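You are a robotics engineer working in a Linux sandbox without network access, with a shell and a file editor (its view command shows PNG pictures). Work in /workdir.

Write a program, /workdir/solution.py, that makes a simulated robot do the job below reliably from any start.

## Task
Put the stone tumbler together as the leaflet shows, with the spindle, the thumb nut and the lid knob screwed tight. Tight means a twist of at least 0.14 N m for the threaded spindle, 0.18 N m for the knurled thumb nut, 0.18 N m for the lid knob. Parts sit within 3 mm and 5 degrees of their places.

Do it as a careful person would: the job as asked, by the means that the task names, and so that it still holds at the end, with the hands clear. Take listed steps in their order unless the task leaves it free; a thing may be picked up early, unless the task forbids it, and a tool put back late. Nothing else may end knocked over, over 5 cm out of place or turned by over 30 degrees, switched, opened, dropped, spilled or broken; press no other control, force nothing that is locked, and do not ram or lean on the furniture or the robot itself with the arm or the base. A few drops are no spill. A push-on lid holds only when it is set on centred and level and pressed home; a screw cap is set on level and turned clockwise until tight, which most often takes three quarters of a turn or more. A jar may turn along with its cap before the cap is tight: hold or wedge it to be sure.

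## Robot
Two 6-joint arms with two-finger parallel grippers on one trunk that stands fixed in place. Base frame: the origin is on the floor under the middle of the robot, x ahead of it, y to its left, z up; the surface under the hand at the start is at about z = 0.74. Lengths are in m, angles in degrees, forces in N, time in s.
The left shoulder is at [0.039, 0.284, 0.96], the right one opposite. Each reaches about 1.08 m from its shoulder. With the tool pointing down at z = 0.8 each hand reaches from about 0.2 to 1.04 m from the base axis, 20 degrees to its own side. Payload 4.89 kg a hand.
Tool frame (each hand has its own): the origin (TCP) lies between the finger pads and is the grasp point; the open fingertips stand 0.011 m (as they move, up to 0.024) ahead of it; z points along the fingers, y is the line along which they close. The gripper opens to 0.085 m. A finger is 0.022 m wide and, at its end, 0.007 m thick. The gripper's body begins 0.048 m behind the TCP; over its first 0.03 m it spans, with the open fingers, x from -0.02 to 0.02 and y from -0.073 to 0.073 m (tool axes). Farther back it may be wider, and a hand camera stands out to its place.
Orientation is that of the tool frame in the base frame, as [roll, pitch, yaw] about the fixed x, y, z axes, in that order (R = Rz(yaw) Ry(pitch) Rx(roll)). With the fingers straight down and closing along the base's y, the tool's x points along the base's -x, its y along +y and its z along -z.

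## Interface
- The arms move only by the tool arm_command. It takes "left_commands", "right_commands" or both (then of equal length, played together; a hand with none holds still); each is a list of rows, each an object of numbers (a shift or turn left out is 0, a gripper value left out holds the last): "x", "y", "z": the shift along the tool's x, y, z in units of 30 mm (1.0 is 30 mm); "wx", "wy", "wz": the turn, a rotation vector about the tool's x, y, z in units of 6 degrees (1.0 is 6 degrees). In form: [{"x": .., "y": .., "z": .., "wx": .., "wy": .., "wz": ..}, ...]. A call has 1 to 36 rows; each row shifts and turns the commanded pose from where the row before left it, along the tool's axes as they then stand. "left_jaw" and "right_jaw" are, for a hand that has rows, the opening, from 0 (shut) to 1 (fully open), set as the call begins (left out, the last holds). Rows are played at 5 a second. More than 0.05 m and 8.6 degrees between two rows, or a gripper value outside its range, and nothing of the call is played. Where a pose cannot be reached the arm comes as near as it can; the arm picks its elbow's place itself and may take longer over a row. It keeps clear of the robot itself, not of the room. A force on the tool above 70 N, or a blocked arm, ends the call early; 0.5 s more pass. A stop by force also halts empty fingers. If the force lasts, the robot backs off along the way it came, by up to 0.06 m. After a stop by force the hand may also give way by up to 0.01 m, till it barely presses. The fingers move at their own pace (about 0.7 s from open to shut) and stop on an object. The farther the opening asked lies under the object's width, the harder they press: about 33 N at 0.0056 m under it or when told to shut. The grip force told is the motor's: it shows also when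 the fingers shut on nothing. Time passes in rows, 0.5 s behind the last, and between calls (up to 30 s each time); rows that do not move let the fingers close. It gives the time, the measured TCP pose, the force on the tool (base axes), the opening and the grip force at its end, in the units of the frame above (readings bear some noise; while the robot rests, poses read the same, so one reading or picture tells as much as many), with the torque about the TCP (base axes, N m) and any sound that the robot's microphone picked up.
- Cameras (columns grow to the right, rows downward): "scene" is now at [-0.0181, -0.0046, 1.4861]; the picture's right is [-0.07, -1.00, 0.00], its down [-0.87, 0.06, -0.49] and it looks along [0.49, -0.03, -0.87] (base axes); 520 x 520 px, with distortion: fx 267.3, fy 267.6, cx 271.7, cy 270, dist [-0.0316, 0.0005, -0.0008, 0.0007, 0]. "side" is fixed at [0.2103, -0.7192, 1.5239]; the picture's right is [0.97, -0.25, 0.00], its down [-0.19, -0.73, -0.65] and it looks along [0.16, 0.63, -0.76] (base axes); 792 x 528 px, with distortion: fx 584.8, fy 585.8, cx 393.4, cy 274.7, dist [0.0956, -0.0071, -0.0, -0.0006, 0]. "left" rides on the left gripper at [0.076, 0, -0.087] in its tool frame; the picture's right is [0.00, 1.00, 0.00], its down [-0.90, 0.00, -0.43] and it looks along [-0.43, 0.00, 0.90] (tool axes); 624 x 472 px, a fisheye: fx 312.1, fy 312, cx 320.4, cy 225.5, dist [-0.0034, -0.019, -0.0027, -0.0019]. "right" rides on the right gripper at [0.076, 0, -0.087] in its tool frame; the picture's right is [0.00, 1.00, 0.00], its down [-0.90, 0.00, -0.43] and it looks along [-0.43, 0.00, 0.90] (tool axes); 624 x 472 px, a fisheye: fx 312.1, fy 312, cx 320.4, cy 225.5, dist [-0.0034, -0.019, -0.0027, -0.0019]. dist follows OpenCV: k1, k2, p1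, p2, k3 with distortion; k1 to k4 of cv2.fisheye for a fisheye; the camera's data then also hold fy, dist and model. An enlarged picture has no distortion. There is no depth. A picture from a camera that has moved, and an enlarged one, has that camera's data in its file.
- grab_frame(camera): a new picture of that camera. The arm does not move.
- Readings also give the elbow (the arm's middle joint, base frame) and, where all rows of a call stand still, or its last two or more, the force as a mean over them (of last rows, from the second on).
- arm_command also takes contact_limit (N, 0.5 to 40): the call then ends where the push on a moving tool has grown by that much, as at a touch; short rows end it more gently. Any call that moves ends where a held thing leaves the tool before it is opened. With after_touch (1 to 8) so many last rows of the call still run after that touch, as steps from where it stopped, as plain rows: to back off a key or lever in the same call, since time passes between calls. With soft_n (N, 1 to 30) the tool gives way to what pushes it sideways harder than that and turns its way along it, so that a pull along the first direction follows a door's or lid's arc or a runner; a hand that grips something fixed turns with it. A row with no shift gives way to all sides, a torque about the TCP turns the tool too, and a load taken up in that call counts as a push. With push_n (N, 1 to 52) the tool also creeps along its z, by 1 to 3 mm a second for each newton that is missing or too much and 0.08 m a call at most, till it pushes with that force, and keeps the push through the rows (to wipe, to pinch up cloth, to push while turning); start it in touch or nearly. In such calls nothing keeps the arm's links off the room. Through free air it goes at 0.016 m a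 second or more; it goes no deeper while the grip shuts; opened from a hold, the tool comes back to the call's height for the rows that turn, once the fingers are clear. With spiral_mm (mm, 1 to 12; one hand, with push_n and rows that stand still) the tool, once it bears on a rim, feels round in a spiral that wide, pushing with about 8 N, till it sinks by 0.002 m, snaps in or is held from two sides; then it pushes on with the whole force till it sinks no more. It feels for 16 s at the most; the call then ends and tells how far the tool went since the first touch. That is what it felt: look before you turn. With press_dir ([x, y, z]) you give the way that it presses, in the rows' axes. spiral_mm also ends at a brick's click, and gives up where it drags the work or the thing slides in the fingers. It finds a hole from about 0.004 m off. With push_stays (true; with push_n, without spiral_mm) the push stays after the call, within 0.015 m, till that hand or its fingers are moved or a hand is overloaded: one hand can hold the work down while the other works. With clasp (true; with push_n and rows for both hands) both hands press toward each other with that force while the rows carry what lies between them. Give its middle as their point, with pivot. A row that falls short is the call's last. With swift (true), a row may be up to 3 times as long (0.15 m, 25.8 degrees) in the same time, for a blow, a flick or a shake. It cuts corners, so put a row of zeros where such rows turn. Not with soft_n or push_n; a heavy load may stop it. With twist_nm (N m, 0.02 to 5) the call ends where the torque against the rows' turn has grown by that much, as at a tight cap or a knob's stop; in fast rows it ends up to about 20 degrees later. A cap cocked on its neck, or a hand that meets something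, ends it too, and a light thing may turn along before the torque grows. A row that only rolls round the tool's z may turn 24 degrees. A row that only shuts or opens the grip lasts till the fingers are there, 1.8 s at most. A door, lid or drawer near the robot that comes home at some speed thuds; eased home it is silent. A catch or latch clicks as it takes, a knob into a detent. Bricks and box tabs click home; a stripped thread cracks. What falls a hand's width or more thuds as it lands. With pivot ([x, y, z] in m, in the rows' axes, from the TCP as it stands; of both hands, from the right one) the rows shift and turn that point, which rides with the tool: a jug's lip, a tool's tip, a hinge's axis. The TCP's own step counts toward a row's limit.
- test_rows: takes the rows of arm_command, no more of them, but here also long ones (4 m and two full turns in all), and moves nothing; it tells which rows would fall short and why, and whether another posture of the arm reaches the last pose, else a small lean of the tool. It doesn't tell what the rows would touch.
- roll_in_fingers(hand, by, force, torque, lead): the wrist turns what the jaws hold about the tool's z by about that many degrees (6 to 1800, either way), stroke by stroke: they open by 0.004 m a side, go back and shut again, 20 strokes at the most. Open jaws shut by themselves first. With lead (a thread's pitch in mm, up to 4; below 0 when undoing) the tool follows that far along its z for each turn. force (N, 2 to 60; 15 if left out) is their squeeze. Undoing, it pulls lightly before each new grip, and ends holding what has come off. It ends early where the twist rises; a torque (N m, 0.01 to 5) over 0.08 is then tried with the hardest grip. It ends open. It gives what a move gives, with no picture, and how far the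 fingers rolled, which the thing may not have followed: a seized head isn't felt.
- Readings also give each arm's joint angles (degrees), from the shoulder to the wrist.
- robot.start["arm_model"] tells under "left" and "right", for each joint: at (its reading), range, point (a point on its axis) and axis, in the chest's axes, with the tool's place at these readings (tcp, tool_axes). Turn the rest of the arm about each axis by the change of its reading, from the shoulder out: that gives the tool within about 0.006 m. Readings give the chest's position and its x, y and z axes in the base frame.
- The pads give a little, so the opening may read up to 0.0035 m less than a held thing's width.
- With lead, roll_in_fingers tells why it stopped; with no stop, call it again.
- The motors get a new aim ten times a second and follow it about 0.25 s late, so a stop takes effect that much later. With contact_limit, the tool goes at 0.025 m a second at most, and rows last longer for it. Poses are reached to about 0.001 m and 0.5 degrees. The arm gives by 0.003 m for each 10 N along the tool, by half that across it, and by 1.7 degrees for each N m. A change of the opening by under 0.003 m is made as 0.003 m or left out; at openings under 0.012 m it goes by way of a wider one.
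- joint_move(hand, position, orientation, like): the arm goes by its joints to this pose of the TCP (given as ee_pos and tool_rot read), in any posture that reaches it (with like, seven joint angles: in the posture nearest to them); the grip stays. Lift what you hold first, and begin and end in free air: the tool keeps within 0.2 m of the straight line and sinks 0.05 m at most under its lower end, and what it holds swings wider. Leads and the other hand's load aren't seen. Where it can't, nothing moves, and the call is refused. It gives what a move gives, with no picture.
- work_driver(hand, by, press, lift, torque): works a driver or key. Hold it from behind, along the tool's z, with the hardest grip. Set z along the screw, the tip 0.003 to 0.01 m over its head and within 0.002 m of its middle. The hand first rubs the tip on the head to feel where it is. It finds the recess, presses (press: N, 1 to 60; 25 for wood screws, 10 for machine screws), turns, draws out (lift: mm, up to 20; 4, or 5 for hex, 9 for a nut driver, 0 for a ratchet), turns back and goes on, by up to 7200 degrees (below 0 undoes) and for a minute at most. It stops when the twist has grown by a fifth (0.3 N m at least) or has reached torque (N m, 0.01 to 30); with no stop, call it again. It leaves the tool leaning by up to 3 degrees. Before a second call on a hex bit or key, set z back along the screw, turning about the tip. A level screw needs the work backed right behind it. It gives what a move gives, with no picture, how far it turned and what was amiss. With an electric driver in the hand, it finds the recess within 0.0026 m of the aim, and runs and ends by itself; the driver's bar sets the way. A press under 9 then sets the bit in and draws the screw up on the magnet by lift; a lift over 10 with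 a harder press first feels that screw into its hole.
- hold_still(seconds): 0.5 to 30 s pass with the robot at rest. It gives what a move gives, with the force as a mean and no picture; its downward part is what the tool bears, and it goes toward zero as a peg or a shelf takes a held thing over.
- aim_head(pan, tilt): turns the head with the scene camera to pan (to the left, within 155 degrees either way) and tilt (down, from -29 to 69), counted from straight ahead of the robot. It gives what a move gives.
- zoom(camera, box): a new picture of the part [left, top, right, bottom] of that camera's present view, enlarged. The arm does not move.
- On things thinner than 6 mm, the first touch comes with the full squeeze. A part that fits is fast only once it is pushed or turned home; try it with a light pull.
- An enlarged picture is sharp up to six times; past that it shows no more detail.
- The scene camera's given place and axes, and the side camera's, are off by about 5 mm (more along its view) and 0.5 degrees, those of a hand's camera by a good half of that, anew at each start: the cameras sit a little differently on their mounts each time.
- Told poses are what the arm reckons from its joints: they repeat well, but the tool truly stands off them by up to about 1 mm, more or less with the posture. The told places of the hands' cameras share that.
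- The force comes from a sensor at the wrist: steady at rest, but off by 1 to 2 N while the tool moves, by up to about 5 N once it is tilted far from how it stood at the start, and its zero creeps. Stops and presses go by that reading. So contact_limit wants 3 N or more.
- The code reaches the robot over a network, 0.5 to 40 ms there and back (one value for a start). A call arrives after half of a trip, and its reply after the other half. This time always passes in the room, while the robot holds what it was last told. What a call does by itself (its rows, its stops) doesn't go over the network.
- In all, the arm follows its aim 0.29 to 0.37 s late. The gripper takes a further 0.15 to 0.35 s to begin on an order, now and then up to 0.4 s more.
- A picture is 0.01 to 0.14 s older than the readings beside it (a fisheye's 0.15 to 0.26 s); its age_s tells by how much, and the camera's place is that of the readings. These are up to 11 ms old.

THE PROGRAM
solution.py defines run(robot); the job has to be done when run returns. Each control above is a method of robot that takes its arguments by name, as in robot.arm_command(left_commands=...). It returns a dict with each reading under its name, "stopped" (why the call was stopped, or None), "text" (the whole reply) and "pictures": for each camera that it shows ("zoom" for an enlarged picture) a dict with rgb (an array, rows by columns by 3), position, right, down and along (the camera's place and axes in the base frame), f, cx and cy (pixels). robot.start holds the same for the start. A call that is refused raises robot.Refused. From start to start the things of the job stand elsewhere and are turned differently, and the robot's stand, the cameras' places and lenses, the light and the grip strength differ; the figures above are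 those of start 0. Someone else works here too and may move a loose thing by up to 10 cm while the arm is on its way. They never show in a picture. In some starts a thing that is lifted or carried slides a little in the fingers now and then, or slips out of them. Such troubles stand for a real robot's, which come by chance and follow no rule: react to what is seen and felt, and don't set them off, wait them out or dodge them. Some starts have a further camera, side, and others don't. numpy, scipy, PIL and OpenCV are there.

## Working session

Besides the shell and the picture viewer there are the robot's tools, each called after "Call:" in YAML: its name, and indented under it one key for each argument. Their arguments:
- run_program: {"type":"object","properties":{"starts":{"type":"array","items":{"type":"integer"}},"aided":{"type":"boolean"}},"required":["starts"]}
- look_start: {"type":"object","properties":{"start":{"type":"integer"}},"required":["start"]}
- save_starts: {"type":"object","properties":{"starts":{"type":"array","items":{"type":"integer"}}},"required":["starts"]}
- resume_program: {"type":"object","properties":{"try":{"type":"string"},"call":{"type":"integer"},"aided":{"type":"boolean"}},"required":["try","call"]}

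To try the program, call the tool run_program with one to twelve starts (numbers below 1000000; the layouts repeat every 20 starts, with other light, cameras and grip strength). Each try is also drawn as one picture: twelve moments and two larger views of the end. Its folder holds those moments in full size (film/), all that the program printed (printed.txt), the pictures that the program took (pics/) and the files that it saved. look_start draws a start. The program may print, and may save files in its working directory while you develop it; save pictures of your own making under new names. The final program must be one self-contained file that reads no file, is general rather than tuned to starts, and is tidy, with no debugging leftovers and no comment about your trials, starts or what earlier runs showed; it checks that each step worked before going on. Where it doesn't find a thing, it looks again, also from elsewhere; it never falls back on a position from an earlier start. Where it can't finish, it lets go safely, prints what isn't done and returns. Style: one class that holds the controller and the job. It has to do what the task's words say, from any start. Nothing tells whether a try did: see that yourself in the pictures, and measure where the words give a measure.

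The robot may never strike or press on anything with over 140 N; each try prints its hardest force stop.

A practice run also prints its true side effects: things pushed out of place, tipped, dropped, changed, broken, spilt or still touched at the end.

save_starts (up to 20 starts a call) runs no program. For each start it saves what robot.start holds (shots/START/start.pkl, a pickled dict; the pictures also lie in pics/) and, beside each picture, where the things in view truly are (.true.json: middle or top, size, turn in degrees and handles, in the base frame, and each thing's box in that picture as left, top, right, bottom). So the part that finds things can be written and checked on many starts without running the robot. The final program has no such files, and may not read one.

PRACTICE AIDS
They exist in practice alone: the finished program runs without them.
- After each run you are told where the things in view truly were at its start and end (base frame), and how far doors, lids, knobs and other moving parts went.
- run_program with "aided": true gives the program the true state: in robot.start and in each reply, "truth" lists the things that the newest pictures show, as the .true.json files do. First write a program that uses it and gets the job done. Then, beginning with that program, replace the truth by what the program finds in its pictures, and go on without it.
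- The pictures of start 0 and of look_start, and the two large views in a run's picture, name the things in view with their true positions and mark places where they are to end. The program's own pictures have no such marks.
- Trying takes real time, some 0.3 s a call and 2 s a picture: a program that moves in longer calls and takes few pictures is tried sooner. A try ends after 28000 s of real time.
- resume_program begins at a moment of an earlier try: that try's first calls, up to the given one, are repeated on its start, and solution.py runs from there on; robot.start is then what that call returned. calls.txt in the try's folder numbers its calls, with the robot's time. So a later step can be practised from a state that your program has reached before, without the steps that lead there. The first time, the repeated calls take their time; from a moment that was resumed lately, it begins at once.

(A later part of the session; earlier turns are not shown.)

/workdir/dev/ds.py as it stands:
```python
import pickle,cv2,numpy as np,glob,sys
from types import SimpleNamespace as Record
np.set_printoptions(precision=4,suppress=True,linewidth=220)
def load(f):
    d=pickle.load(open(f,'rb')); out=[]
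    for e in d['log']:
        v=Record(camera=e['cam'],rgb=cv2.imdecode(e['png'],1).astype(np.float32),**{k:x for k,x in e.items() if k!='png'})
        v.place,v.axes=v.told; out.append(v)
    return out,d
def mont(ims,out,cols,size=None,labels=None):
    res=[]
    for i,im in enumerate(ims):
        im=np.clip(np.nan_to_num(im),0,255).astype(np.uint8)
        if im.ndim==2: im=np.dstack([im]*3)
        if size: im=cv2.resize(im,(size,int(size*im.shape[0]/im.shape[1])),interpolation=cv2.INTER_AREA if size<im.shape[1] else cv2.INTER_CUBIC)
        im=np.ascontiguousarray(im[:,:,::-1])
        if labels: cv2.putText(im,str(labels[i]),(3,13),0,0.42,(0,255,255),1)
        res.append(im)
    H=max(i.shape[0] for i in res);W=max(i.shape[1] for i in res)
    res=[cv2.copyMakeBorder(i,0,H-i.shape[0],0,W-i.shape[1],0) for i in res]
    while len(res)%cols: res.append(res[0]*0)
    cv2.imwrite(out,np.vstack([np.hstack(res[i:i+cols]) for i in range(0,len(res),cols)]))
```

```bash
cd /workdir; cat dev/src/a_head.py dev/src/b_motion.py; cat dev/hook.py dev/build.sh dev/lg.sh
```

```text
"""Puts the stone tumbler together: springs, deck, spindle, bowl, washer, nut, lid and knob.

Lengths are in metres and angles in degrees. A pose is a pair of place and axes. A thing is a
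part at a place: its foot, and its heading if it lies on its side.
"""
from itertools import product
from types import SimpleNamespace as Record

import cv2
import numpy as np
from scipy.optimize import least_squares
from scipy.spatial.transform import Rotation

HANDS = ('left', 'right')
SIDE = {'left': 1, 'right': -1}
OTHER = {'left': 'right', 'right': 'left'}
AHEAD, LEFT, UP = FLAT = np.eye(3)
DOWN = np.diag([-1., 1., -1.])
FULL_JAW = 0.085
HALF_FINGER = 0.011
WRIST = 0.242
ELBOW_ROOM = 0.48
TILTS = (-40, 55)
JAW_PLAY = 0.016
STROKE = 240
STILL = [{'x': 0.}] * 2
TRIES = 8
SURVEYED = 0.23
CLEAR = 0.42

TABLE, BOARD, RIM, BASE, PEG_TOP = 0.740, 0.749, 0.752, 0.800, 0.811
HALF_BOARD = {'left': (0.155, 0.115), 'right': (0.155, 0.125)}
HALF_BASE = 0.075
BOWL_WALL, BOWL_HELD = 0.0655, 0.0637
PEG_CORNER = np.array([0.038, 0.038, 0.])
BASE_DISC, BASE_PEG = (0.024, 0.002), (0.0056, 0.0092)

# Mixes of log colours: as they are; brightness, redness and yellowness; greenness.
COLOURS = np.eye(3)
TONES = np.array([[1 / 3, 1 / 3, 1 / 3], [1, -1, 0], [0, 1, -1]])
GREEN = np.array([[-1., 1., 0.]])


def kind(name, side, rings, width, tip, seat, slack=0.004, tint=(0.02, 0.02), lying=None,
         pitch=0., thread=0., tight=0.):
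    """A part.

    rings: its circles as (radius, height over its foot), the widest first; width: where it is
    gripped; tip: the fingertips' height over its foot; seat: its foot's height when in place;
    slack: how far over that it may be let go; tint: its redness and yellowness;
    lying: its outline on its side, as (from, to, half width);
    pitch, thread: its thread's pitch and travel; tight: the twist in N m that it needs.
    """
    return Record(name=name, side=side, rings=rings, radius=rings[0][0], width=width, tip=tip, seat=seat,
                  slack=slack,
                  crown=max(ring for ring in rings if ring[0] < 0.02),
                  height=max(height for _, height in rings), tint=tint, lying=lying,
                  pitch=pitch, thread=thread, tight=tight)


SPRING = kind('spring', 'left', [(0.0087, 0.032), (0.006, 0.032)], 0.0185, 0.014, 0.800, slack=0.0077,
              lying=[(-0.016, 0.016, 0.0095)])
DECK = kind('deck', 'left', [(0.066, 0.0145), (0.015, 0.029), (0.003, 0.042)], 0.030, 0.0185, 0.822)
SPINDLE = kind('spindle', 'left', [(0.0132, 0.0167), (0.0021, 0.0818)], 0.0265, 0.0115, 0.853, slack=0.0097,
               lying=[(-0.009, 0.009, 0.0135), (0.009, 0.073, 0.0037)], pitch=0.00125, thread=0.0075, tight=0.14)
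BOWL = kind('bowl', 'right', [(0.0682, 0.0685), (0.0645, 0.0685), (0.0195, 0.0455)], 0.005, 0.049, 0.837,
            tint=(0.57, 0.85))
WASHER = kind('washer', 'right', [(0.015, 0.009), (0.0045, 0.009)], 0.030, 0.002, 0.8828)
NUT = kind('thumb nut', 'right', [(0.0137, 0.012)], 0.027, 0.003, 0.892, slack=0.02,
           tint=(0.23, 0.83), pitch=0.00125, thread=0.007, tight=0.18)
LID = kind('lid', 'right', [(0.069, 0.003), (0.015, 0.016)], 0.030, 0.005, 0.906)
KNOB = kind('lid knob', 'right', [(0.0155, 0.0178)], 0.031, 0.005, 0.922, slack=0.01,
            tint=(0.87, 0.05), pitch=0.001, thread=0.003, tight=0.18)
STEPS = [SPRING] * 4 + [DECK, SPINDLE, BOWL, WASHER, NUT, LID, KNOB]
PLAINEST_FIRST = [BOWL, DECK, LID, SPINDLE, KNOB, NUT, WASHER, SPRING]
LEAST_LYING = {'spring': 0.58, 'spindle': 0.38}


def unit(vector):
    return vector / np.linalg.norm(vector)


def at_height(point, z):
    return np.array([point[0], point[1], z])


def apart(first, second):
    """The level distance between points."""
    return np.linalg.norm((first - second)[..., :2], axis=-1)


def wrapped(angle, period=360):
    return (angle + period / 2) % period - period / 2


def turned(x=0., y=0., z=0.):
    """The rotation matrix of a rotation vector."""
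    return Rotation.from_rotvec([x, y, z], degrees=True).as_matrix()


def facing(yaw=0., lean_x=0., lean_y=0.):
    """Tool axes: fingers down, turned about the vertical, then leant."""
    return turned(lean_x, lean_y) @ turned(z=yaw) @ DOWN


def tilted(yaw, tilt):
    """Tool axes tilted about the line along which the fingers close; above 0 the camera goes up."""
    return facing(yaw) @ turned(y=tilt)


def angles_of(axes):
    """The inverse of facing."""
    hinge = np.cross(-UP, axes[:, 2])
    size = np.linalg.norm(hinge)
    lean = hinge / max(size, 1e-9) * np.degrees(np.arctan2(size, -axes[2, 2]))
    rest = turned(*lean).T @ axes @ DOWN
    return np.array([np.degrees(np.arctan2(rest[1, 0], rest[0, 0])), lean[0], lean[1]])


def circle(count):
    angle = np.arange(count) * 2 * np.pi / count
    return np.c_[np.cos(angle), np.sin(angle), np.zeros(count)]


def grid(half, cell):
    steps = np.arange(-round(half / cell), round(half / cell) + 1) * cell
    return np.meshgrid(steps, steps)


def spread_over(image, kernel):
    return cv2.filter2D(np.float32(image), -1, np.float32(kernel), borderType=cv2.BORDER_CONSTANT)


def pegs_of(centre, yaw):
    """The four corners at which the springs stand."""
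    return [centre + turned(z=yaw + 90 * quarter) @ PEG_CORNER for quarter in range(4)]


def seen_at(view, points, z):
    """Where a view's rays through points meet the level z."""
    rays = points - view.place
    return view.place + rays * (z - view.place[2]) / rays[..., 2:]


def thing_at(part, foot, heading=None):
    return Record(part=part, foot=foot, heading=heading)


def block(centre, top, half=(0., 0.), yaw=0., radius=0.):
    """An upright box with rounded corners; with no sides it is a cylinder."""
    return Record(centre=centre, top=top, half=np.array(half), axes=turned(z=yaw), yaw=yaw, radius=radius)


def outside(box, points):
    """The level distance of points from a block, below 0 inside it."""
    over = np.abs((points - box.centre) @ box.axes[:, :2]) - box.half
    return np.linalg.norm(np.maximum(over, 0), axis=-1) + np.minimum(over.max(-1), 0) - box.radius


def finger_reach(opening):
    """How far the fingertips stand ahead of the TCP."""
    return np.interp(opening, [0.018, 0.027, 0.04, 0.06, FULL_JAW], [0.0241, 0.0236, 0.0223, 0.0187, 0.011])


class Assembler:
    """The controller of both arms and the job that they do. A step that fails raises RuntimeError."""

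    def __init__(self, robot):
        self.robot = robot
        self.now = dict(robot.start)
        self.aim = {hand: self.pose(hand) for hand in HANDS}
        self.lens = robot.start['pictures']
        self.mount, self.shoulder = {}, {}
        for hand in HANDS:
            (place, axes), (eye, eye_axes) = self.pose(hand), self.told_pose(self.lens[hand])
            self.mount[hand] = axes.T @ (eye - place), axes.T @ eye_axes
            self.shoulder[hand] = np.add(self.now['arm_model'][hand]['point'][0], self.now['chest position'])
        self.mount_error = {hand: np.zeros(6) for hand in HANDS}
        self.arm_error = {hand: np.zeros(3) for hand in HANDS}
        self.hand = None
        self.base = None
        self.boards = {}
        self.loose = []
        self.placed = []
        self.load = None

    # ---------------------------------------------------------------- moving

    def pose(self, hand):
        turn = Rotation.from_euler('xyz', self.now[hand + '_tool_rot'], degrees=True)
        return np.array(self.now[hand + '_ee_pos']), turn.as_matrix()

    def rows(self, hand, way, step, swing):
        """Rows that lead a hand through the poses of way, easing in and out of each."""
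        place, axes = self.aim[hand]
        rows = []
        for goal, goal_axes in way:
            start, first, last = place, angles_of(axes), angles_of(goal_axes)
            length = max(np.linalg.norm(goal - start) / step, np.linalg.norm(last - first) / swing)
            count = max(1, int(np.ceil(1.5 * length)))
            for share in np.arange(1, count + 1) / count:
                share = share * share * (3 - 2 * share)
                next_place = start + share * (goal - start)
                next_axes = facing(*(first + share * (last - first)))
                shift = axes.T @ (next_place - place) / 0.03
                turn = Rotation.from_matrix(axes.T @ next_axes).as_rotvec(degrees=True) / 6
                rows.append(dict(zip(('x', 'y', 'z', 'wx', 'wy', 'wz'), map(float, (*shift, *turn)))))
                place, axes = next_place, next_axes
        return rows

    def play(self, hand, rows, jaw=None, **options):
        """Plays rows on one hand; gives why they were stopped, or None."""
        if jaw is not None:
            options[hand + '_jaw'] = float(np.clip(jaw / FULL_JAW, 0, 1))
        for first in range(0, len(rows), 36):
            self.now.update(self.robot.arm_command(**{hand + '_commands': rows[first:first + 36]}, **options))
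            if self.now['stopped']:
                break
        if self.now['stopped'] or 'push_n' in options:
            self.aim[hand] = self.pose(hand)
        if self.load and self.now[self.hand + '_grip_width'] < 0.5 * self.load.part.width:
            name, self.load = self.load.part.name, None
            raise RuntimeError(f'the {name} left the fingers')
        return self.now['stopped']

    def move(self, hand, *way, jaw=None, step=0.04, swing=7., **options):
        """Goes through poses and comes to rest; gives why it did not get there, or None."""
        goal, goal_axes = way[-1]
        for poses in (way, way[-1:]):
            stopped = self.play(hand, self.rows(hand, poses, step, swing) + STILL, jaw, **options)
            if stopped:
                return stopped
            place, axes = self.aim[hand] = self.pose(hand)
            if np.linalg.norm(place - goal) < 0.003 and np.abs(axes - goal_axes).max() < 0.04:
                self.aim[hand] = (goal + place) / 2, facing(*(angles_of(goal_axes) + angles_of(axes)) / 2)
                return None
        return 'it fell short'

    def feel_to(self, hand, place, force=5):
        """Goes slowly to a place or to the first touch; gives how far short of it the hand is."""
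        self.move(hand, (place, self.aim[hand][1]), step=0.005, contact_limit=force)
        return np.linalg.norm(self.pose(hand)[0] - place)

    def way_to(self, hand, goal, goal_axes):
        """The poses that lead over the top of everything to a goal."""
        place, axes = self.aim[hand]
        hang = 0.025 if self.load is None else max(0.025, np.linalg.norm(self.load.foot[[0, 2]]))
        clear = max(self.tumbler_top(), self.top_of(self.loose)) + hang + 0.018
        way = [(at_height(place, clear), axes)] if place[2] < clear - 0.002 else []
        way += [(at_height(goal, clear), goal_axes)] if goal[2] < clear - 0.002 else []
        return way + [(goal, goal_axes)]

    def travel(self, hand, goal, goal_axes, jaw=None):
        stopped = self.move(hand, *self.way_to(hand, goal, goal_axes), jaw=jaw)
        if stopped:
            raise RuntimeError(f'the {hand} hand did not get through: {stopped}')

    def has_elbow_room(self, hand, place, axes):
        """Whether the arm keeps off its own shoulder, the table top and the table's ends at this pose."""
        wrist = place - axes[:, 2] * WRIST
        outward = (wrist - self.shoulder[hand])[:2]
        return (np.linalg.norm(outward) > 0.285 and axes[:2, 2] @ unit(outward) < 0.6
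                and abs(angles_of(axes)[0]) < 170
                and (self.base is None or abs(wrist[1] - self.base.centre[1]) < ELBOW_ROOM))

    def in_reach(self, hand, place, axes):
        if not self.has_elbow_room(hand, place, axes):
            return False
        rows = self.rows(hand, self.way_to(hand, place, axes), 0.3, 45)
        return not any('fall short' in key for key in self.robot.test_rows(**{hand + '_commands': rows}))

    def set_jaw(self, hand, opening):
        self.play(hand, STILL, opening)
        return self.now[hand + '_grip_width']

    def park(self, hand):
        middle = self.base.centre[1] if self.base else 0.
        self.travel(hand, np.array([0.48, middle + SIDE[hand] * 0.38, 1.1]), DOWN, FULL_JAW)

    def work_with(self, hand):
        """Makes this the working hand and gets the other one out of its way."""
        if hand != self.hand:
            self.park(OTHER[hand])
            self.hand = hand

    # --------------------------------------------------------------- looking

    @staticmethod
    def told_pose(picture):
        return np.array(picture['position']), np.column_stack([picture[key] for key in ('right', 'down', 'along')])

    def look(self, hand, centre, radius, axes=FLAT):
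        """An enlarged picture of a disc in space, by a hand's camera."""
        lens, (place, tool), (eye, eye_axes) = self.lens[hand], self.pose(hand), self.mount[hand]
        rays = (centre + radius * circle(16) @ axes.T - place - tool @ eye) @ tool @ eye_axes
        across = np.hypot(rays[:, 0], rays[:, 1])
        pixels = rays[:, :2] * (lens['f'] * np.arctan2(across, rays[:, 2]) / across)[:, None]
        pixels += [lens['cx'], lens['cy']]
        size = np.array(lens['rgb'].shape[1::-1])
        low = np.clip(pixels.min(0), 0, size - 40)
        high = np.clip(pixels.max(0), low + 40, size)
        told = self.robot.zoom(camera=hand, box=[int(edge) for edge in (*low, *high)])['pictures']['zoom']
        view = Record(rgb=told['rgb'].astype(np.float32), told=self.told_pose(told),
                      matrix=np.array([[told['f'], 0, told['cx']], [0, told['f'], told['cy']], [0, 0, 1]]))
        return self.corrected(view, self.mount_error[hand])

    def look_down(self, centre, radius, distance):
        """Takes the working hand's camera over a disc, as straight over it as shows it all."""
        eye = centre + UP * distance - AHEAD * max(0., radius - 0.3 * distance)
        for lean in (0, 10, 20, 30):
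            axes = facing(lean_y=lean)
            place = eye - axes @ self.mount[self.hand][0]
            if self.in_reach(self.hand, place, axes):
                break
        else:
            return None
        self.travel(self.hand, place, axes, FULL_JAW)
        return self.look(self.hand, centre, radius)

    @staticmethod
    def corrected(view, error):
        """The view with its camera's pose put right by an error in mm and degrees."""
        place, axes = view.told
        view.place, view.axes = place + axes @ error[:3] / 1000, axes @ turned(*error[3:])
        return view



# ---- dev only
import pickle,traceback
np.set_printoptions(precision=4,suppress=True,linewidth=220)
NAME={'spring':'coil spring','deck':'tumbler deck','spindle':'threaded spindle','bowl':'tumbler bowl','washer':'thick washer','thumb nut':'knurled thumb nut','lid':'tumbler lid','lid knob':'lid knob'}
TALL={'spring':.032,'deck':.044,'spindle':.082,'bowl':.069,'washer':.009,'thumb nut':.012,'lid':.016,'lid knob':.021}
class Spy:
    def __init__(s,r):
        s.r=r; s.start=r.start; s.Refused=r.Refused; s.n=0; s.truth={}; s.note(r.start); s.views=[]; s.f=open('log.txt','w'); s.A=None; s.always=True; s.t=0
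    def say(s,*a): print(*a,file=s.f,flush=True)
    def note(s,rep):
        got={}
        for t in rep.get('truth') or []: got.setdefault(t['name'],[]).append(t)
        s.truth.update(got); s.fresh=got
    def held(s,part,place,axes):
        ts=s.fresh.get(NAME[part.name])
        if not ts: return s.say('   truth: not in view')
        t=min(ts,key=lambda t:np.linalg.norm(np.array(t['centre'])-place)); c=axes.T@(np.array(t['centre'])-place)+[0,0,TALL[part.name]/2]
        s.say('   truth: foot',c,'tilt',t.get('tilt'),'yaw',t['yaw'],'hand',np.round(angles_of(axes),1))
    def __getattr__(s,name):
        f=getattr(s.r,name)
        def call(**k):
            rep=f(**k); s.n+=1; s.note(rep); s.t=rep.get('time_s',s.t)
            if name in('arm_command','roll_in_fingers','joint_move'):
                h='left' if 'left_commands' in k or k.get('hand')=='left' else 'right'
                s.say('#%d t%.0f %s n%d'%(s.n,rep['time_s'],h[0],len(k.get(h+'_commands',[]))),np.array(rep[h+'_ee_pos']),np.round(angles_of(Rotation.from_euler('xyz',rep[h+'_tool_rot'],degrees=True).as_matrix())),'F',rep[h+'_force'],'Mz',rep[h+'_moment'][2],'w',rep[h+'_grip_width'],{a:b for a,b in k.items() if 'commands' not in a and 'jaw' not in a} or '',(rep['stopped'] or '')[:90],rep.get('heard',''))
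            return rep
        return call
def watch(A,spy):
    """logs calls of chosen methods, keeps all views and the state"""
    def wrap(name):
        f=getattr(A,name)
        def g(*a,**k):
            if name=='install':
                pickle.dump({n:x for n,x in vars(A).items() if n not in('robot',) and not callable(x)},open('state_%03d.pkl'%spy.n,'wb')); spy.say('=== install',STEPS[len(A.placed)].name,'call',spy.n,'t',spy.t)
            r=f(*a,**k)
            if name=='look':
                fr=traceback.extract_stack(limit=4); tag=fr[-2].name if fr[-2].name!='look_down' else fr[-3].name
                spy.views.append(dict(tag=tag,cam=a[0],n=spy.n,centre=a[1],matrix=r.matrix,told=r.told,err=A.mount_error[a[0]],png=cv2.imencode('.jpg',r.rgb.astype(np.uint8),[1,97])[1],tool={h:A.pose(h) for h in HANDS},truth=dict(spy.fresh),part=A.load.part.name if A.load else None,load=A.load.foot.copy() if A.load else None,done=len(A.placed)))
                pickle.dump(spy.views[-1],open('views.pkl','ab'))
            elif name=='survey': spy.say('survey',[(t.part.name,np.round(t.foot[:2],3).tolist()) for t in r])
            elif name=='inspect':
                ts=spy.fresh.get(NAME[a[0].part.name]); t=ts and min(ts,key=lambda t:apart(np.array(t['centre']),a[0].foot))
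                spy.say('inspect',a[0].part.name,r and (r.foot,r.heading),'truth',t and (t['centre'],t.get('tilt')))
            elif name=='choose_grip': spy.say('no grip') if not r else spy.say('grip',r.purpose,'yaw %.0f tilt %.0f room %.4f'%(r.yaw,r.tilt,r.room))
            elif name=='choose_release': spy.say('release',r.place,np.round(angles_of(r.axes)),'room %.4f'%r.room)
            elif name=='calibrate': spy.say('calib',r,A.mount_error[A.hand].round(2),A.base.centre,round(A.base.yaw,2),'truth',[(t['centre'],t['yaw']) for t in spy.truth.get('tumbler base',[])])
            return r
        setattr(A,name,g)
    for n in('look','survey','inspect','choose_grip','choose_release','calibrate','install'): wrap(n)
def run(robot):
    spy=Spy(robot)
    if STATE:
        import base64,zlib
        A=Assembler.__new__(Assembler); vars(A).update(pickle.loads(zlib.decompress(base64.b64decode(STATE)))); A.robot=spy; A.now.update(robot.start); A.prepare=lambda _:None
        for t in A.placed+A.loose: t.part=next(p for p in STEPS if p.name==t.part.name)
    else: A=Assembler(spy)
    watch(A,spy); A.run(); print('placed',len(A.placed),'t',spy.t)
cd /workdir; cat dev/src/*.py dev/hook.py > solution.py
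python - "$@" <<'PY'
import sys,pickle,base64,zlib,numpy as np
st=None
if len(sys.argv)>1:
    d=pickle.load(open('runs/%s/state_%03d.pkl'%(sys.argv[1],int(sys.argv[2])),'rb'))
    d['now']={k:v for k,v in d['now'].items() if k not in('pictures','truth','text')}
    d['lens']={k:dict(v,rgb=np.zeros_like(v['rgb'])) for k,v in d['lens'].items()}
    st=base64.b64encode(zlib.compress(pickle.dumps(d))).decode()
open('solution.py','a').write('STATE=%r\n'%st)
PY
python -m py_compile solution.py && wc -l solution.py
# usage: lg.sh run from-pattern [lines]
sed -n "/$2/,\$p" runs/$1/log.txt | grep -v "^survey\|^left_\|^right_\|^left" | sed 's/stopped in row/ST/; s/(left hand)//; s/(right hand)//; s/the force on the tool changed.*/touch/; s/np.float64//g; s/array//g; s/{.hand.*}//; s/time_s.*//; s/contact_limit/cl/; s/  */ /g' | cut -c1-${4:-170} | head -${3:-40}
```

```bash
cd /workdir; cat dev/src/c_see.py dev/src/d_shape.py dev/src/e_find.py
```

```text
    @staticmethod
    def sample(view, points, mix=COLOURS):
        """Log colours at points in space, mixed into channels, and which points are in the picture."""
        pixels = (points - view.place) @ view.axes @ view.matrix.T
        pixels = (pixels[..., :2] / np.maximum(pixels[..., 2:], 1e-6)).astype(np.float32)
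        rgb = cv2.remap(view.rgb, pixels[..., 0], pixels[..., 1], cv2.INTER_LINEAR,
                        borderMode=cv2.BORDER_REPLICATE)
        inside = np.all((pixels > 1) & (pixels < np.array(view.rgb.shape[1::-1]) - 2), axis=-1)
        return np.log(rgb + 20) @ np.float32(mix).T, inside

    def sheet(self, view, centre, half, cell, axes=FLAT, mix=COLOURS):
        """The view redrawn on a plane, with columns along the plane's x and rows along its y."""
        x, y = grid(half, cell)
        points = centre + x[..., None] * axes[:, 0] + y[..., None] * axes[:, 1]
        image, inside = self.sample(view, points, mix)
        return Record(image=image, inside=inside, points=points, cell=cell, off=np.hypot(x, y))

    @staticmethod
    def ring_map(sheet, radius):
        """How much of a circle of this radius is drawn round each cell, from -1 to 1."""
        gy, gx = np.gradient(cv2.GaussianBlur(sheet.image, (0, 0), 1.0).reshape(sheet.image.shape), axis=(0, 1))
        weight = sheet.inside / ((gx * gx + gy * gy).sum(-1) + 0.02 ** 2)
        x, y = grid(radius + 4 * sheet.cell, sheet.cell)
        band = np.exp(-0.5 * ((np.hypot(x, y) - radius) / sheet.cell) ** 2)
        band, twice = band / band.sum(), 2 * np.arctan2(y, x)
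        return (spread_over((gx * gx - gy * gy).sum(-1) * weight, band * np.cos(twice))
                + spread_over((2 * gx * gy).sum(-1) * weight, band * np.sin(twice)))

    def trace(self, view, centre, radius, reach, mix=COLOURS):
        """Rays, in the camera's axes, through the strongest edge within reach of a level circle."""
        spokes = circle(90)
        offsets = np.linspace(-1.5 * reach, 1.5 * reach, 61)
        strip, inside = self.sample(view, centre + spokes[:, None] * (radius + offsets)[:, None], mix)
        pixel = np.linalg.norm(centre - view.place) / view.matrix[0, 0]
        blur = max(1.0, 1.2 * pixel / (offsets[1] - offsets[0]))
        strip = cv2.GaussianBlur(strip, (0, 0), blur, sigmaY=0.6).reshape(strip.shape)
        slope = np.linalg.norm(np.gradient(strip, axis=1), axis=-1) * blur
        best = np.argmax(slope * np.exp(-0.5 * (offsets / reach) ** 2), axis=1)
        clear = inside.all(axis=1) & (slope[np.arange(90), best] > 0.012)
        points = centre + spokes * (radius + offsets[best])[:, None]
        return (points[clear] - view.place) @ view.axes

    @staticmethod
    def gaps(view, rays, centre, radius):
        """By how many mm each ray passes outside a level circle."""
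        hits = seen_at(view, view.place + rays @ view.axes.T, centre[2])
        return (apart(hits, centre) - radius) * 1000

    def best_rings(self, view, rings, foot, search, mix):
        """The foot within search of this one at which the rings show most clearly, and how clearly."""
        widest = rings[0][0]
        cell = np.clip(0.0003, widest / 90, widest / 20)
        x, y = grid(search, cell)
        score = 1.
        for radius, height in rings:
            sheet = self.sheet(view, foot + UP * height, search + radius + 6 * cell, cell, mix=mix)
            edge = (len(sheet.off) - len(x)) // 2
            score = score * self.ring_map(sheet, radius)[edge:-edge, edge:-edge].clip(0.01) ** (1 / len(rings))
        peak = np.argmax(np.where(np.hypot(x, y) <= search, score, -9))
        return foot + [x.flat[peak], y.flat[peak], 0.], score.flat[peak]

    def fit_rings(self, view, rings, foot, search, mix=COLOURS, rises=(0.,)):
        """Finds an upright round thing by its circles, given as (radius, height over its foot).

        It is sought within search of foot, at each of the rises over it.
        Gives its foot and how clearly the circles show there, up to 1.
        """
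        start, clarity = max((self.best_rings(view, rings, foot + UP * rise, search, mix) for rise in rises),
                             key=lambda fit: fit[1])
        shift, scale = np.zeros(3), 0.001 * np.array([1, 1, len(rises) > 1])

        def misses(shift, traces):
            return np.concatenate([self.gaps(view, rays, start + shift * scale + UP * height, radius)
                                   for rays, (radius, height) in zip(traces, rings)] + [0.02 * shift])

        for reach in (0.0012, 0.0007):
            traces = [self.trace(view, start + shift * scale + UP * height, radius, min(reach, radius / 6), mix)
                      for radius, height in rings]
            shift = least_squares(misses, shift, loss='cauchy', f_scale=0.25, args=(traces,)).x
        return start + shift * scale, clarity

    @staticmethod
    def likeness(sheet, tint):
        """How like this tint each cell of a sheet of tones is, from 0 to 1."""
        smooth = cv2.GaussianBlur(sheet.image, (0, 0), 0.001 / sheet.cell)
        spread = 0.13 + 0.15 * np.hypot(*tint)
        return np.exp(-0.5 * ((smooth[..., 1:] - tint) ** 2).sum(-1) / spread ** 2) * sheet.inside

    def metal(self, sheet):
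        """Where a sheet of tones shows the fine grey glints of coils, threads and knurls."""
        brightness = np.ascontiguousarray(sheet.image[..., 0])
        brush = cv2.getStructuringElement(cv2.MORPH_ELLIPSE, (int(0.005 / sheet.cell) | 1,) * 2)
        span = (cv2.morphologyEx(brightness, cv2.MORPH_CLOSE, brush)
                - cv2.morphologyEx(brightness, cv2.MORPH_OPEN, brush))
        return np.clip((span - 0.04) / 0.25, 0, 1) * self.likeness(sheet, SPRING.tint)

    @staticmethod
    def shape_map(sheet, image, outline, headings, band):
        """How much more of image is just inside an outline than round it, and at which heading."""
        size = max(np.hypot(max(-start, end), half) for start, end, half in outline)
        x, y = grid(size + 1.5 * band, sheet.cell)
        best, best_heading = np.full(image.shape, -1.), np.zeros(image.shape)
        for heading in headings:
            cos, sin = turned(z=heading)[:2, 0]
            along, across = x * cos + y * sin, np.abs(y * cos - x * sin)
            beyond = [np.maximum(np.maximum(start - along, along - end), across - half)
                      for start, end, half in outline]
            covered = [np.clip(0.5 - gap / sheet.cell, 0, 1) for gap in beyond]
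            score = 1.
            for gap, share in zip(beyond, covered):
                inner, outer = share * (gap > -2 * band), (1 - np.max(covered, axis=0)) * (gap < band)
                contrast = spread_over(image, inner / inner.sum() - outer / outer.sum())
                score = score * np.maximum(contrast, 0) ** (1 / len(outline))
            best_heading[score > best] = heading
            best = np.maximum(best, score)
        return best, best_heading

    def fit_shape(self, sheet, image, outline, headings, band, search):
        """Finds an outline within search of a sheet's middle; gives its place, heading and score."""
        step = headings[1] - headings[0]
        for _ in range(2):
            score, heading = self.shape_map(sheet, image, outline, headings, band)
            peak = np.unravel_index(np.argmax(np.where(sheet.off <= search, score, -9)), score.shape)
            headings = heading[peak] + np.linspace(-step, step, 11)
        return sheet.points[peak], heading[peak], score[peak]

    # --------------------------------------------------------------- finding

    def fit_board(self, view, side, centre):
        """The board of one side as a block, if the view shows it."""
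        sheet = self.sheet(view, at_height(centre, RIM), 0.28, 0.0015, mix=TONES)
        length, width = HALF_BOARD[side]
        place, yaw, score = self.fit_shape(sheet, sheet.image[..., 1:].sum(-1), [(-length, length, width)],
                                           np.arange(-20, 21, 2.5), 0.005, 0.13)
        return block(place, BOARD, (length, width), yaw) if score > 0.08 else None

    def fit_base(self, view, centre, search):
        """The tumbler's base as a block, if the view shows it."""
        sheet = self.sheet(view, at_height(centre, BASE), search + 0.13, 0.0015, mix=GREEN)
        place, yaw, score = self.fit_shape(sheet, sheet.image[..., 0], [(-HALF_BASE, HALF_BASE, HALF_BASE)],
                                           np.arange(-45, 45, 5), 0.012, search)
        return block(place, BASE, (HALF_BASE, HALF_BASE), yaw) if score > 0.05 else None

    def signs_of(self, part, view, centre):
        """A sheet round centre; for each cell, how much it looks like the part, and its heading if lying."""
        def level(height):
            return self.sheet(view, centre + UP * height, SURVEYED, 0.001, mix=TONES)

        disc = np.hypot(*grid(part.radius + 0.002, 0.001)) <= part.radius + 0.001
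        sheet = level(0.014 if part.lying else part.rings[0][1])
        heading = np.full(sheet.off.shape, np.nan)
        if part is SPRING:
            return sheet, 1.45 * spread_over(self.metal(sheet), disc / disc.sum()), heading
        rings = part.rings[:1 if part is SPINDLE else 2]
        edges = np.mean([self.ring_map(level(height), radius) for radius, height in rings], axis=0)
        score = np.sqrt((edges * spread_over(self.likeness(sheet, part.tint), disc / disc.sum())).clip(0))
        if part is SPINDLE:
            shape, shape_heading = self.shape_map(sheet, self.metal(sheet), part.lying, range(0, 360, 5), 0.005)
            score, heading = np.maximum(score, 2.2 * shape), np.where(2.2 * shape > score, shape_heading, heading)
        return sheet, score, heading

    def find_base(self):
        """Looks for the base from high up until it shows."""
        guesses = [np.array([x, y, BASE]) for x, y in ((0.5, 0.), (0.65, 0.), (0.5, 0.2), (0.5, -0.2))]
        for guess in ([self.base.centre] if self.base else []) + guesses:
            view = self.look_down(guess, 0.24, 0.4)
            rough = view and self.fit_base(view, guess, 0.17)
            view = rough and self.look_down(rough.centre, 0.13, 0.36)
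            base = view and self.fit_base(view, rough.centre, 0.03)
            if base:
                return base
        raise RuntimeError('the base was not found')

    def calibrate(self):
        """Fits the working hand's camera mount and the base's place to three views of the bare base."""
        hand, base, traces = self.hand, self.base, []

        def circles(centre, yaw):
            return [(centre, *BASE_DISC)] + [(peg, *BASE_PEG) for peg in pegs_of(centre, yaw)]

        for yaw, height, ahead in ((0, 0.98, 0.05), (-90, 0.88, 0.02), (90, 0.88, 0.02)):
            self.travel(hand, at_height(base.centre, height) + turned(z=yaw) @ AHEAD * ahead, facing(yaw), FULL_JAW)
            view = self.look(hand, base.centre, 0.085)
            centre, _ = self.fit_rings(view, [BASE_DISC], base.centre, 0.015, mix=GREEN)
            for index, (foot, radius, rise) in enumerate(circles(centre, base.yaw)):
                foot, _ = self.fit_rings(view, [(radius, rise)], foot, 0.005, mix=GREEN)
                traces.append((view, index, self.trace(view, foot + UP * rise, radius, 0.001, GREEN)))

        def misses(guess):
            model = circles(base.centre + np.r_[guess[6:8], 0] / 1000, base.yaw + guess[8])
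            return np.concatenate([self.gaps(self.corrected(view, guess[:6]), rays,
                                             model[index][0] + UP * model[index][2], model[index][1])
                                   for view, index, rays in traces])

        fit = least_squares(lambda guess: np.r_[misses(guess), guess[:6] * np.repeat([0.2, 1.5], 3)],
                            np.zeros(9), loss='cauchy', f_scale=0.3).x
        if np.sum(np.abs(misses(fit)) < 0.4) < 45 * len(traces):
            return False
        self.mount_error[hand] = fit[:6]
        self.base = block(base.centre + np.r_[fit[6:8], 0] / 1000, BASE, base.half, base.yaw + fit[8])
        return True

    def is_surveyed(self, view, centre, points):
        """Which points count in a view round centre: those on the tumbler's top, or else the open table."""
        if centre[2] > BOARD:
            return outside(self.plate_under(centre), points) < 0
        board = self.boards[self.hand]
        along = (points - board.centre) @ board.axes[:, 0]
        hidden = [outside(self.base, seen_at(view, points, z)) < 0.005 for z in (BASE, self.tumbler_top())]
        return ((np.abs(points - centre).max(-1) <= SURVEYED) & ~np.any(hidden, axis=0)
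                & (along > -board.half[0] - 0.06) & (along < board.half[0] + 0.02))

    def survey(self, centre, parts):
        """Looks over the surface round centre and notes which of the parts are where."""
        view = self.look_down(centre, SURVEYED + 0.01, 0.45)
        if view is None:
            return []
        self.loose = [thing for thing in self.loose if thing.part in STEPS[len(self.placed):]
                      and not (thing.part in parts and self.is_surveyed(view, centre, thing.foot))]
        known = len(self.loose)
        for part in [part for part in PLAINEST_FIRST if part in parts]:
            sheet, score, heading = self.signs_of(part, view, centre)
            score = score * self.is_surveyed(view, centre, sheet.points)
            for _ in range(parts.count(part)):
                for box in self.blocks_of(self.placed + self.loose):
                    score = score * (outside(box, sheet.points) > 0.01 if box.radius < 0.03 else 1)
                peak = np.unravel_index(np.argmax(score), score.shape)
                if score[peak] > 0.55:
                    lying = None if np.isnan(heading[peak]) else heading[peak]
                    self.loose.append(self.grounded(part, sheet.points[peak], lying))
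        return self.loose[known:]

    def inspect(self, guess):
        """Looks straight down on a thing and gives it as it stands or lies, if it is there."""
        part = guess.part
        radius = 0.085 if part is SPINDLE else part.radius + 0.03
        view = self.look_down(guess.foot + UP * min(part.height, 0.02), radius, 0.25 if radius > 0.06 else 0.2)
        if view is None:
            return None
        if part.lying:
            sheet = self.sheet(view, guess.foot + UP * part.lying[0][2], radius + 0.01, 0.0005, mix=TONES)
            place, heading, score = self.fit_shape(sheet, self.metal(sheet), part.lying,
                                                   np.arange(0, 360, 6), 0.004, 0.015)
            if score > LEAST_LYING[part.name]:
                return self.grounded(part, place, heading)
        foot, clarity = self.fit_rings(view, part.rings, guess.foot, 0.014)
        return self.grounded(part, foot) if clarity > 0.5 else None

    def find_board(self):
        """Finds the board on the working hand's side."""
        for ahead, aside in ((0., 0.24), (0.1, 0.3), (-0.1, 0.2)):
            centre = at_height(self.base.centre, BOARD) + [ahead, SIDE[self.hand] * aside, 0.]
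            view = self.look_down(centre, 0.27, 0.5)
            board = view and self.fit_board(view, self.hand, centre)
            if board:
                return board
        raise RuntimeError(f'the {self.hand} board was not found')

    def find(self, part, on_tumbler):
        """Looks for a part that can be gripped, on its own board and then all over the table.

        With on_tumbler, it first looks whether one has fallen on the tumbler. Gives it and its grip.
        """
        own, other = part.side, OTHER[part.side]
        views = [(own, at_height(self.base.centre, self.plate_under(self.base.centre).top))] * on_tumbler
        views += [(hand, at_height(self.boards[hand].centre, BOARD) + [ahead, SIDE[hand] * aside, 0.])
                  for hand, ahead, aside in ((own, 0., 0.), (own, 0., 0.15), (own, -0.06, -0.2),
                                             (other, -0.03, -0.05), (other, 0., 0.15))]
        for hand, centre in views:
            self.work_with(hand)
            parts = [later for later in STEPS[len(self.placed):]
                     if later is part or (later.side == hand and centre[2] <= BOARD)]
            for guess in self.survey(centre, parts):
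                thing = guess.part is part and self.inspect(guess)
                if thing:
                    guess.foot, guess.heading = thing.foot, thing.heading
                    grip = self.choose_grip(guess)
                    if grip:
                        return guess, grip
        raise RuntimeError(f'no {part.name} was found that can be gripped')

    def follow_base(self):
        """Looks for the base anew, and reckons what is on it to have moved along."""
        old, seen = self.base, self.find_base()
        turn = wrapped(seen.yaw - old.yaw, 90)
        if apart(seen.centre, old.centre) > 0.003 or abs(turn) > 3:
            self.base = block(seen.centre, BASE, old.half, old.yaw + turn)
            for thing in self.placed:
                thing.foot = seen.centre + turned(z=turn) @ (thing.foot - old.centre)
```

```bash
cd /workdir; cat dev/src/f_plan.py; cat dev/p1.py dev/vw.py dev/ed.py; for r in runs/021*; do echo $r; grep "^on seat" $r/log.txt | awk '{printf "%s:%s ", substr($3,1,4), $NF} END{print ""}'; done
```

```text
    # -------------------------------------------------------------- planning

    def plate_under(self, point, but=None):
        """The topmost of the flat things over a point of the table, as a block."""
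        plates = [block(point, TABLE, radius=1.), self.base, *self.boards.values()]
        plates += [block(thing.foot, thing.foot[2] + thing.part.rings[0][1], radius=thing.part.radius)
                   for thing in self.placed + self.loose if thing.part in (DECK, LID) and thing.part is not but]
        return max((plate for plate in plates if outside(plate, point) < 0), key=lambda plate: plate.top)

    def grounded(self, part, point, heading=None):
        return thing_at(part, at_height(point, self.plate_under(point, but=part).top), heading)

    @staticmethod
    def blocks_of(things):
        blocks = []
        for thing in things:
            if thing.heading is None:
                blocks += [block(thing.foot, thing.foot[2] + height + 0.002, radius=radius + 0.001)
                           for radius, height in thing.part.rings]
                continue
            for start, end, half in thing.part.lying:
                blocks.append(block(thing.foot + turned(z=thing.heading) @ AHEAD * (start + end) / 2,
                                    thing.foot[2] + thing.part.lying[0][2] + half,
                                    ((end - start) / 2, half), thing.heading))
        return blocks

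    def top_of(self, things):
        return max([RIM] + [box.top for box in self.blocks_of(things)])

    def tumbler_top(self):
        return max(PEG_TOP, self.top_of(self.placed))

    def obstacles(self, but=None):
        """Everything on the table as blocks: things, the base, the boards' rims and the leaflet's stand."""
        blocks = self.blocks_of([thing for thing in self.placed + self.loose if thing is not but])
        blocks += [self.base] + [block(peg, PEG_TOP, radius=0.007) for peg in pegs_of(self.base.centre, self.base.yaw)]
        for board in self.boards.values():
            for normal, sign in product(np.eye(2), (-1, 1)):
                middle = board.centre + board.axes[:, :2] @ (sign * normal * (board.half - 0.0025))
                blocks.append(block(middle, RIM, np.where(normal, 0.0025, board.half), board.yaw))
        far_edge = max(board.centre[0] + board.half[0] for board in self.boards.values())
        for step in range(6):
            middle = np.array([far_edge + 0.13 + 0.03 * step, self.base.centre[1], 0.])
            blocks.append(block(middle, TABLE + 0.045 * (step + 1), (0.1, 0.3)))
        return blocks

    @staticmethod
    def hand_points(opening):
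        """Points on the outside of the gripper, its camera and the wrist, in the tool's axes."""
        reach, half = finger_reach(opening), opening / 2
        levels = np.array([[HALF_FINGER, half + 0.007, reach], [HALF_FINGER, half + 0.012, reach - 0.035],
                           [0.0175, half + 0.033, -0.03], [0.02, 0.07, -0.048], [0.038, 0.07, -0.08],
                           [0.04, 0.04, -0.13], [0.06, 0.06, -0.27]])
        levels = np.concatenate([np.linspace(*pair, 4) for pair in zip(levels, levels[1:])])
        body = levels[:, None] * [(x, y, 1) for x, y in product((-1, 0, 1), (-1, -0.5, 0, 0.5, 1))]
        camera = list(product((0.055, 0.075, 0.095), (-0.022, 0, 0.022), (-0.075, -0.105)))
        return np.concatenate([body.reshape(-1, 3), camera])

    def room_for(self, place, axes, opening, blocks):
        """How far the hand keeps from all blocks at a pose; below 0 if it cannot be there."""
        if not self.has_elbow_room(self.hand, place, axes):
            return -1.
        points = place + self.hand_points(opening) @ axes.T
        return min(np.maximum(outside(box, points), points[:, 2] - box.top).min() for box in blocks)

    @staticmethod
    def grips(thing):
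        """The ways to take hold of a thing, each with its cost and what is done with the thing next."""
        part, lying = thing.part, thing.heading is not None
        if lying:
            ends = [thing.heading] + [thing.heading + 180] * (part is SPRING)
            ways = [(end, end + 180 * (tilt < 0), tilt, 'stand') for end in ends for tilt in TILTS]
            ways += [(thing.heading, thing.heading + turn, tilt, 'shift')
                     for turn in (0, 180) for tilt in (0, -15, 15, -28, 28)]
        else:
            ways = [(None, yaw, tilt, 'shift' if tilt else 'fit')
                    for yaw in range(-120, 121, 10) for tilt in (0, -12, 12, -20, 20, -28, 28)]
        for (end, yaw, tilt, purpose), wall in product(ways, (-1, 1) if part is BOWL else (0,)):
            axes, slant = tilted(yaw, tilt), np.radians(tilt)
            tip = thing.foot + UP * HALF_FINGER * abs(np.sin(slant))
            if lying:
                along = part.lying[0][0] + HALF_FINGER * np.cos(slant) + 0.0025
                tip += UP * 0.002 + turned(z=end) @ AHEAD * along
            else:
                tip += UP * part.tip + axes[:, 1] * wall * BOWL_WALL
                tip -= turned(z=yaw) @ AHEAD * np.clip(0.0003 * tilt, -0.006, 0.006)
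            cost = 2e-5 * abs(wrapped(yaw)) + (0.008 + 1e-4 * abs(tilt)) * (purpose == 'shift')
            yield Record(place=tip - axes[:, 2] * finger_reach(part.width), axes=axes, yaw=yaw, tilt=tilt,
                         end=end, purpose=purpose, cost=cost)

    def best_of(self, options):
        """The roomiest and cheapest of options that the arm reaches, if there is one."""
        options = sorted((option for option in options if option.room > 0),
                         key=lambda option: option.cost - min(option.room, 0.012))
        return next((option for option in options[:40] if self.in_reach(self.hand, option.place, option.axes)), None)

    def choose_grip(self, thing):
        blocks = [box for box in self.obstacles(but=thing) if box.top > thing.foot[2] + 0.0025]
        grips = list(self.grips(thing))
        for grip in grips:
            grip.room = self.room_for(grip.place, grip.axes, thing.part.width + JAW_PLAY, blocks)
        return self.best_of(grips)

    def slope_of(self, thing):
        """By how much a lying thing's thin end hangs down."""
        if thing.part is not SPINDLE:
            return 0.
        (_, _, head), (_, length, rod) = SPINDLE.lying
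        end = thing.foot + turned(z=thing.heading) @ AHEAD * length
        drop = min(thing.foot[2] - self.plate_under(end).top, BOARD - TABLE)
        return np.degrees(np.arcsin((max(drop, TABLE - BOARD) + head - rod) / length))

    def choose_release(self):
        """A free place on the board where the load stands or lies well for the next grip, or else its old one."""
        load, board, blocks = self.load, self.boards[self.hand], self.obstacles()
        part, grip, options = load.part, load.grip, []
        opening = part.width + JAW_PLAY
        foot, tilt, yaws = load.foot, grip.tilt, range(-150, 151, 30)
        if grip.purpose == 'stand':
            foot = load.end
            tilt = np.clip(tilt - np.sign(tilt) * (90 + load.slope), *TILTS)
        for x, y, yaw in product(np.arange(-0.12, 0.1, 0.03), np.arange(-0.06, 0.07, 0.03), yaws):
            spot, axes = at_height(board.centre + board.axes @ [x, y, 0], BOARD), tilted(yaw, tilt)
            room = min(outside(box, spot) for box in blocks) - part.radius - 0.015
            if room < 0 or apart(spot, self.shoulder[self.hand]) < 0.31:
                continue
            place = spot - axes @ foot
            room = min(room, self.room_for(place, axes, opening, blocks))
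            if grip.purpose == 'shift' and grip.end is not None and room > 0:
                laid = thing_at(part, spot, grip.end + yaw - grip.yaw)
                end = spot + turned(z=laid.heading) @ AHEAD * part.lying[-1][1]
                room = min(room, min(outside(box, end) for box in blocks) - 0.005,
                           max(self.room_for(after.place, after.axes, opening, blocks) - after.cost
                               for after in self.grips(laid) if after.purpose == 'stand'))
            cost = 0.01 * apart(place, self.aim[self.hand][0]) + 2e-5 * abs(yaw - wrapped(grip.yaw))
            options.append(Record(place=place, axes=axes, room=room, cost=cost))
        return self.best_of(options) or grip

import sys,os; sys.path.insert(0,'dev')
from ds import *
exec(''.join(open('dev/src/'+n).read() for n in sorted(os.listdir('dev/src')) if n.endswith('.py')))
FILES=sorted(glob.glob('runs/01[56]_start*/data.pkl'),key=lambda f:int(f.split('start')[1].split('/')[0]))
A=Assembler.__new__(Assembler)
def num(f): return int(f.split('start')[1].split('/')[0])
def show(sh): return np.exp(sh.image)-20
NAME={'spring':'coil spring','deck':'tumbler deck','spindle':'threaded spindle','bowl':'tumbler bowl','washer':'thick washer','thumb nut':'knurled thumb nut','lid':'tumbler lid','lid knob':'lid knob'}
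def allviews(pattern,test):
    for r in sorted(sum([glob.glob('runs/'+p) for p in pattern.split()],[])):
        if not os.path.exists(r+'/views.pkl'): continue
        f=open(r+'/views.pkl','rb')
        while True:
            try: e=pickle.load(f)
            except EOFError: break
            v=Record(**e); v.run=r[5:]
            if not test(v): continue
            v.rgb=cv2.imdecode(v.png,1).astype(np.float32); yield A.corrected(v,v.err)
import pickle,sys,cv2,numpy as np
sys.path.insert(0,'dev')
from ds import *
def views(run):
    out=[]; f=open(run+'/views.pkl','rb')
    while True:
        try: e=pickle.load(f)
        except EOFError: break
        v=Record(rgb=cv2.imdecode(e['png'],1).astype(np.float32),**{k:x for k,x in e.items() if k!='png'}); v.run=run
        p,a=v.told; from scipy.spatial.transform import Rotation as R
        v.place,v.axes=p+a@v.err[:3]/1000,a@R.from_rotvec(v.err[3:],degrees=True).as_matrix(); out.append(v)
    return out
if __name__=='__main__':
    tags=sys.argv[1].split(','); V=[v for r in sys.argv[4:] for v in views(r) if v.tag in tags or '%s:%s'%(v.tag,v.part) in tags]
    mont([v.rgb for v in V],'my/v.png',int(sys.argv[2]),int(sys.argv[3]),['%s %s %d'%(v.run.split('start')[1],v.tag[:6],v.n) for v in V])
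import glob
def rep(old,new,count=1):
    hits=[f for f in sorted(glob.glob('/workdir/dev/src/*.py'))+['/workdir/dev/hook.py'] if old in open(f).read()]
    assert len(hits)==1,(old[:60],hits)
    s=open(hits[0]).read(); assert s.count(old)==count,(old[:60],s.count(old)); open(hits[0],'w').write(s.replace(old,new))
def method(name,new):
    """replace a whole method of the class"""
    import re
    for f in sorted(glob.glob('/workdir/dev/src/*.py')):
        s=open(f).read(); m=re.search(r'^(    @staticmethod\n)?    def %s\(.*?(?=^    (def |@|# ---)|^def |\Z)'%name,s,re.S|re.M)
        if m:
            open(f,'w').write(s[:m.start()]+(new.strip('\n')+'\n\n' if new.strip() else '')+s[m.end():]); return
    raise KeyError(name)
runs/021_start0
spri:0.19 spri:0.77 spri:0.17 spri:0.75 spri:0.13 spri:0.75 spri:0.13 spri:0.75 deck:0.19 deck:0.79 spin:0.17 spin:0.74 bowl:0.27 bowl:0.95 wash:0.25 wash:0.63 thum:0.7 thum:0.71 thum:0.68 thum:0.72 thum:0.7 thum:0.72 thum:0.72 thum:0.7 
runs/021_start1
spri:0.28 spri:0.76 spri:0.21 spri:0.73 spri:0.24 spri:0.74 spri:0.22 spri:0.8 deck:0.14 deck:0.79 spin:0.16 spin:0.71 bowl:0.33 bowl:0.95 wash:0.25 wash:0.65 thum:0.78 thum:0.66 thum:0.67 thum:0.65 thum:0.62 thum:0.65 thum:0.65 thum:0.62 
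runs/021_start10
spri:0.29 spri:0.77 spri:0.18 spri:0.79 spri:0.18 spri:0.78 spri:0.22 spri:0.86 deck:0.23 deck:0.74 spin:0.16 spin:0.71 bowl:0.3 bowl:0.96 wash:0.3 wash:0.65 thum:0.71 thum:0.73 thum:0.73 thum:0.71 thum:0.76 thum:0.73 thum:0.72 thum:0.72 
runs/021_start11
spri:0.27 spri:0.78 spri:0.21 spri:0.78 spri:0.24 spri:0.74 spri:0.23 spri:0.79 deck:0.18 deck:0.64 spin:0.16 spin:0.69 bowl:0.28 bowl:0.93 wash:0.29 wash:0.31 wash:0.64 thum:0.68 thum:0.68 thum:0.68 thum:0.66 thum:0.64 thum:0.68 thum:0.61 thum:0.65 
runs/021_start12
spri:0.23 spri:0.78 spri:0.25 spri:0.77 spri:0.25 spri:0.84 spri:0.35 spri:0.3 spri:0.33 spri:0.77 deck:0.21 deck:0.65 spin:0.12 spin:0.15 spin:0.75 bowl:0.29 bowl:0.96 wash:0.3 wash:0.6 thum:0.73 thum:0.73 thum:0.77 thum:0.79 thum:0.8 thum:0.8 thum:0.84 thum:0.84 
runs/021_start13
spri:0.27 spri:0.78 spri:0.26 spri:0.76 spri:0.31 spri:0.79 spri:0.29 spri:0.82 deck:0.17 deck:0.68 spin:0.1 spin:0.75 bowl:0.36 bowl:0.95 wash:0.24 wash:0.62 thum:0.72 thum:0.72 thum:0.62 thum:0.65 thum:0.7 thum:0.68 thum:0.66 thum:0.75 
runs/021_start14
spri:0.31 spri:0.32 spri:0.76 spri:0.32 spri:0.81 spri:0.33 spri:0.71 spri:0.33 spri:0.79 deck:0.16 deck:0.77 spin:0.12 spin:0.74 bowl:0.34 bowl:0.96 wash:0.23 wash:0.66 thum:0.65 thum:0.67 thum:0.71 thum:0.75 thum:0.7 thum:0.71 thum:0.74 thum:0.72 
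runs/021_start15
spri:0.14 spri:0.78 spri:0.1 spri:0.77 spri:0.22 spri:0.78 spri:0.15 spri:0.75 deck:0.2 deck:0.78 spin:0.12 spin:0.17 spin:0.72 bowl:0.31 bowl:0.94 wash:0.23 wash:0.26 wash:0.63 thum:0.69 thum:0.68 thum:0.66 thum:0.65 thum:0.7 thum:0.73 thum:0.71 thum:0.65 
runs/021_start2
spri:0.32 spri:0.82 spri:0.24 spri:0.77 spri:0.28 spri:0.72 spri:0.28 spri:0.77 deck:0.15 deck:0.67 spin:0.14 spin:0.75 bowl:0.41 bowl:0.96 wash:0.25 wash:0.62 thum:0.77 thum:0.68 thum:0.65 thum:0.62 thum:0.62 thum:0.6 thum:0.61 thum:0.63 
runs/021_start5
spri:0.38 spri:0.75 spri:0.19 spri:0.75 spri:0.17 spri:0.76 spri:0.15 spri:0.74 deck:0.15 deck:0.8 spin:0.13 spin:0.74 bowl:0.33 bowl:0.95 wash:0.26 wash:0.6 thum:0.66 thum:0.66 thum:0.68 thum:0.69 thum:0.72 thum:0.66 thum:0.61 thum:0.63 
runs/021_start6
spri:0.25 spri:0.79 spri:0.24 spri:0.79 spri:0.22 spri:0.77 spri:0.23 spri:0.81 deck:0.17 deck:0.63 spin:0.1 spin:0.1 spin:0.12 spin:0.74 bowl:0.34 bowl:0.95 wash:0.26 wash:0.66 thum:0.72 thum:0.72 thum:0.72 thum:0.69 thum:0.72 thum:0.65 thum:0.7 thum:0.68 
runs/021_start9
spri:0.26 spri:0.75 spri:0.17 spri:0.68 spri:0.2 spri:0.76 spri:0.22 spri:0.8 deck:0.18 deck:0.68 spin:0.15 spin:0.73 bowl:0.28 bowl:0.95 wash:0.25 wash:0.64 thum:0.69 thum:0.64 thum:0.7 thum:0.69 thum:0.7 thum:0.68 thum:0.68 thum:0.63 
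```

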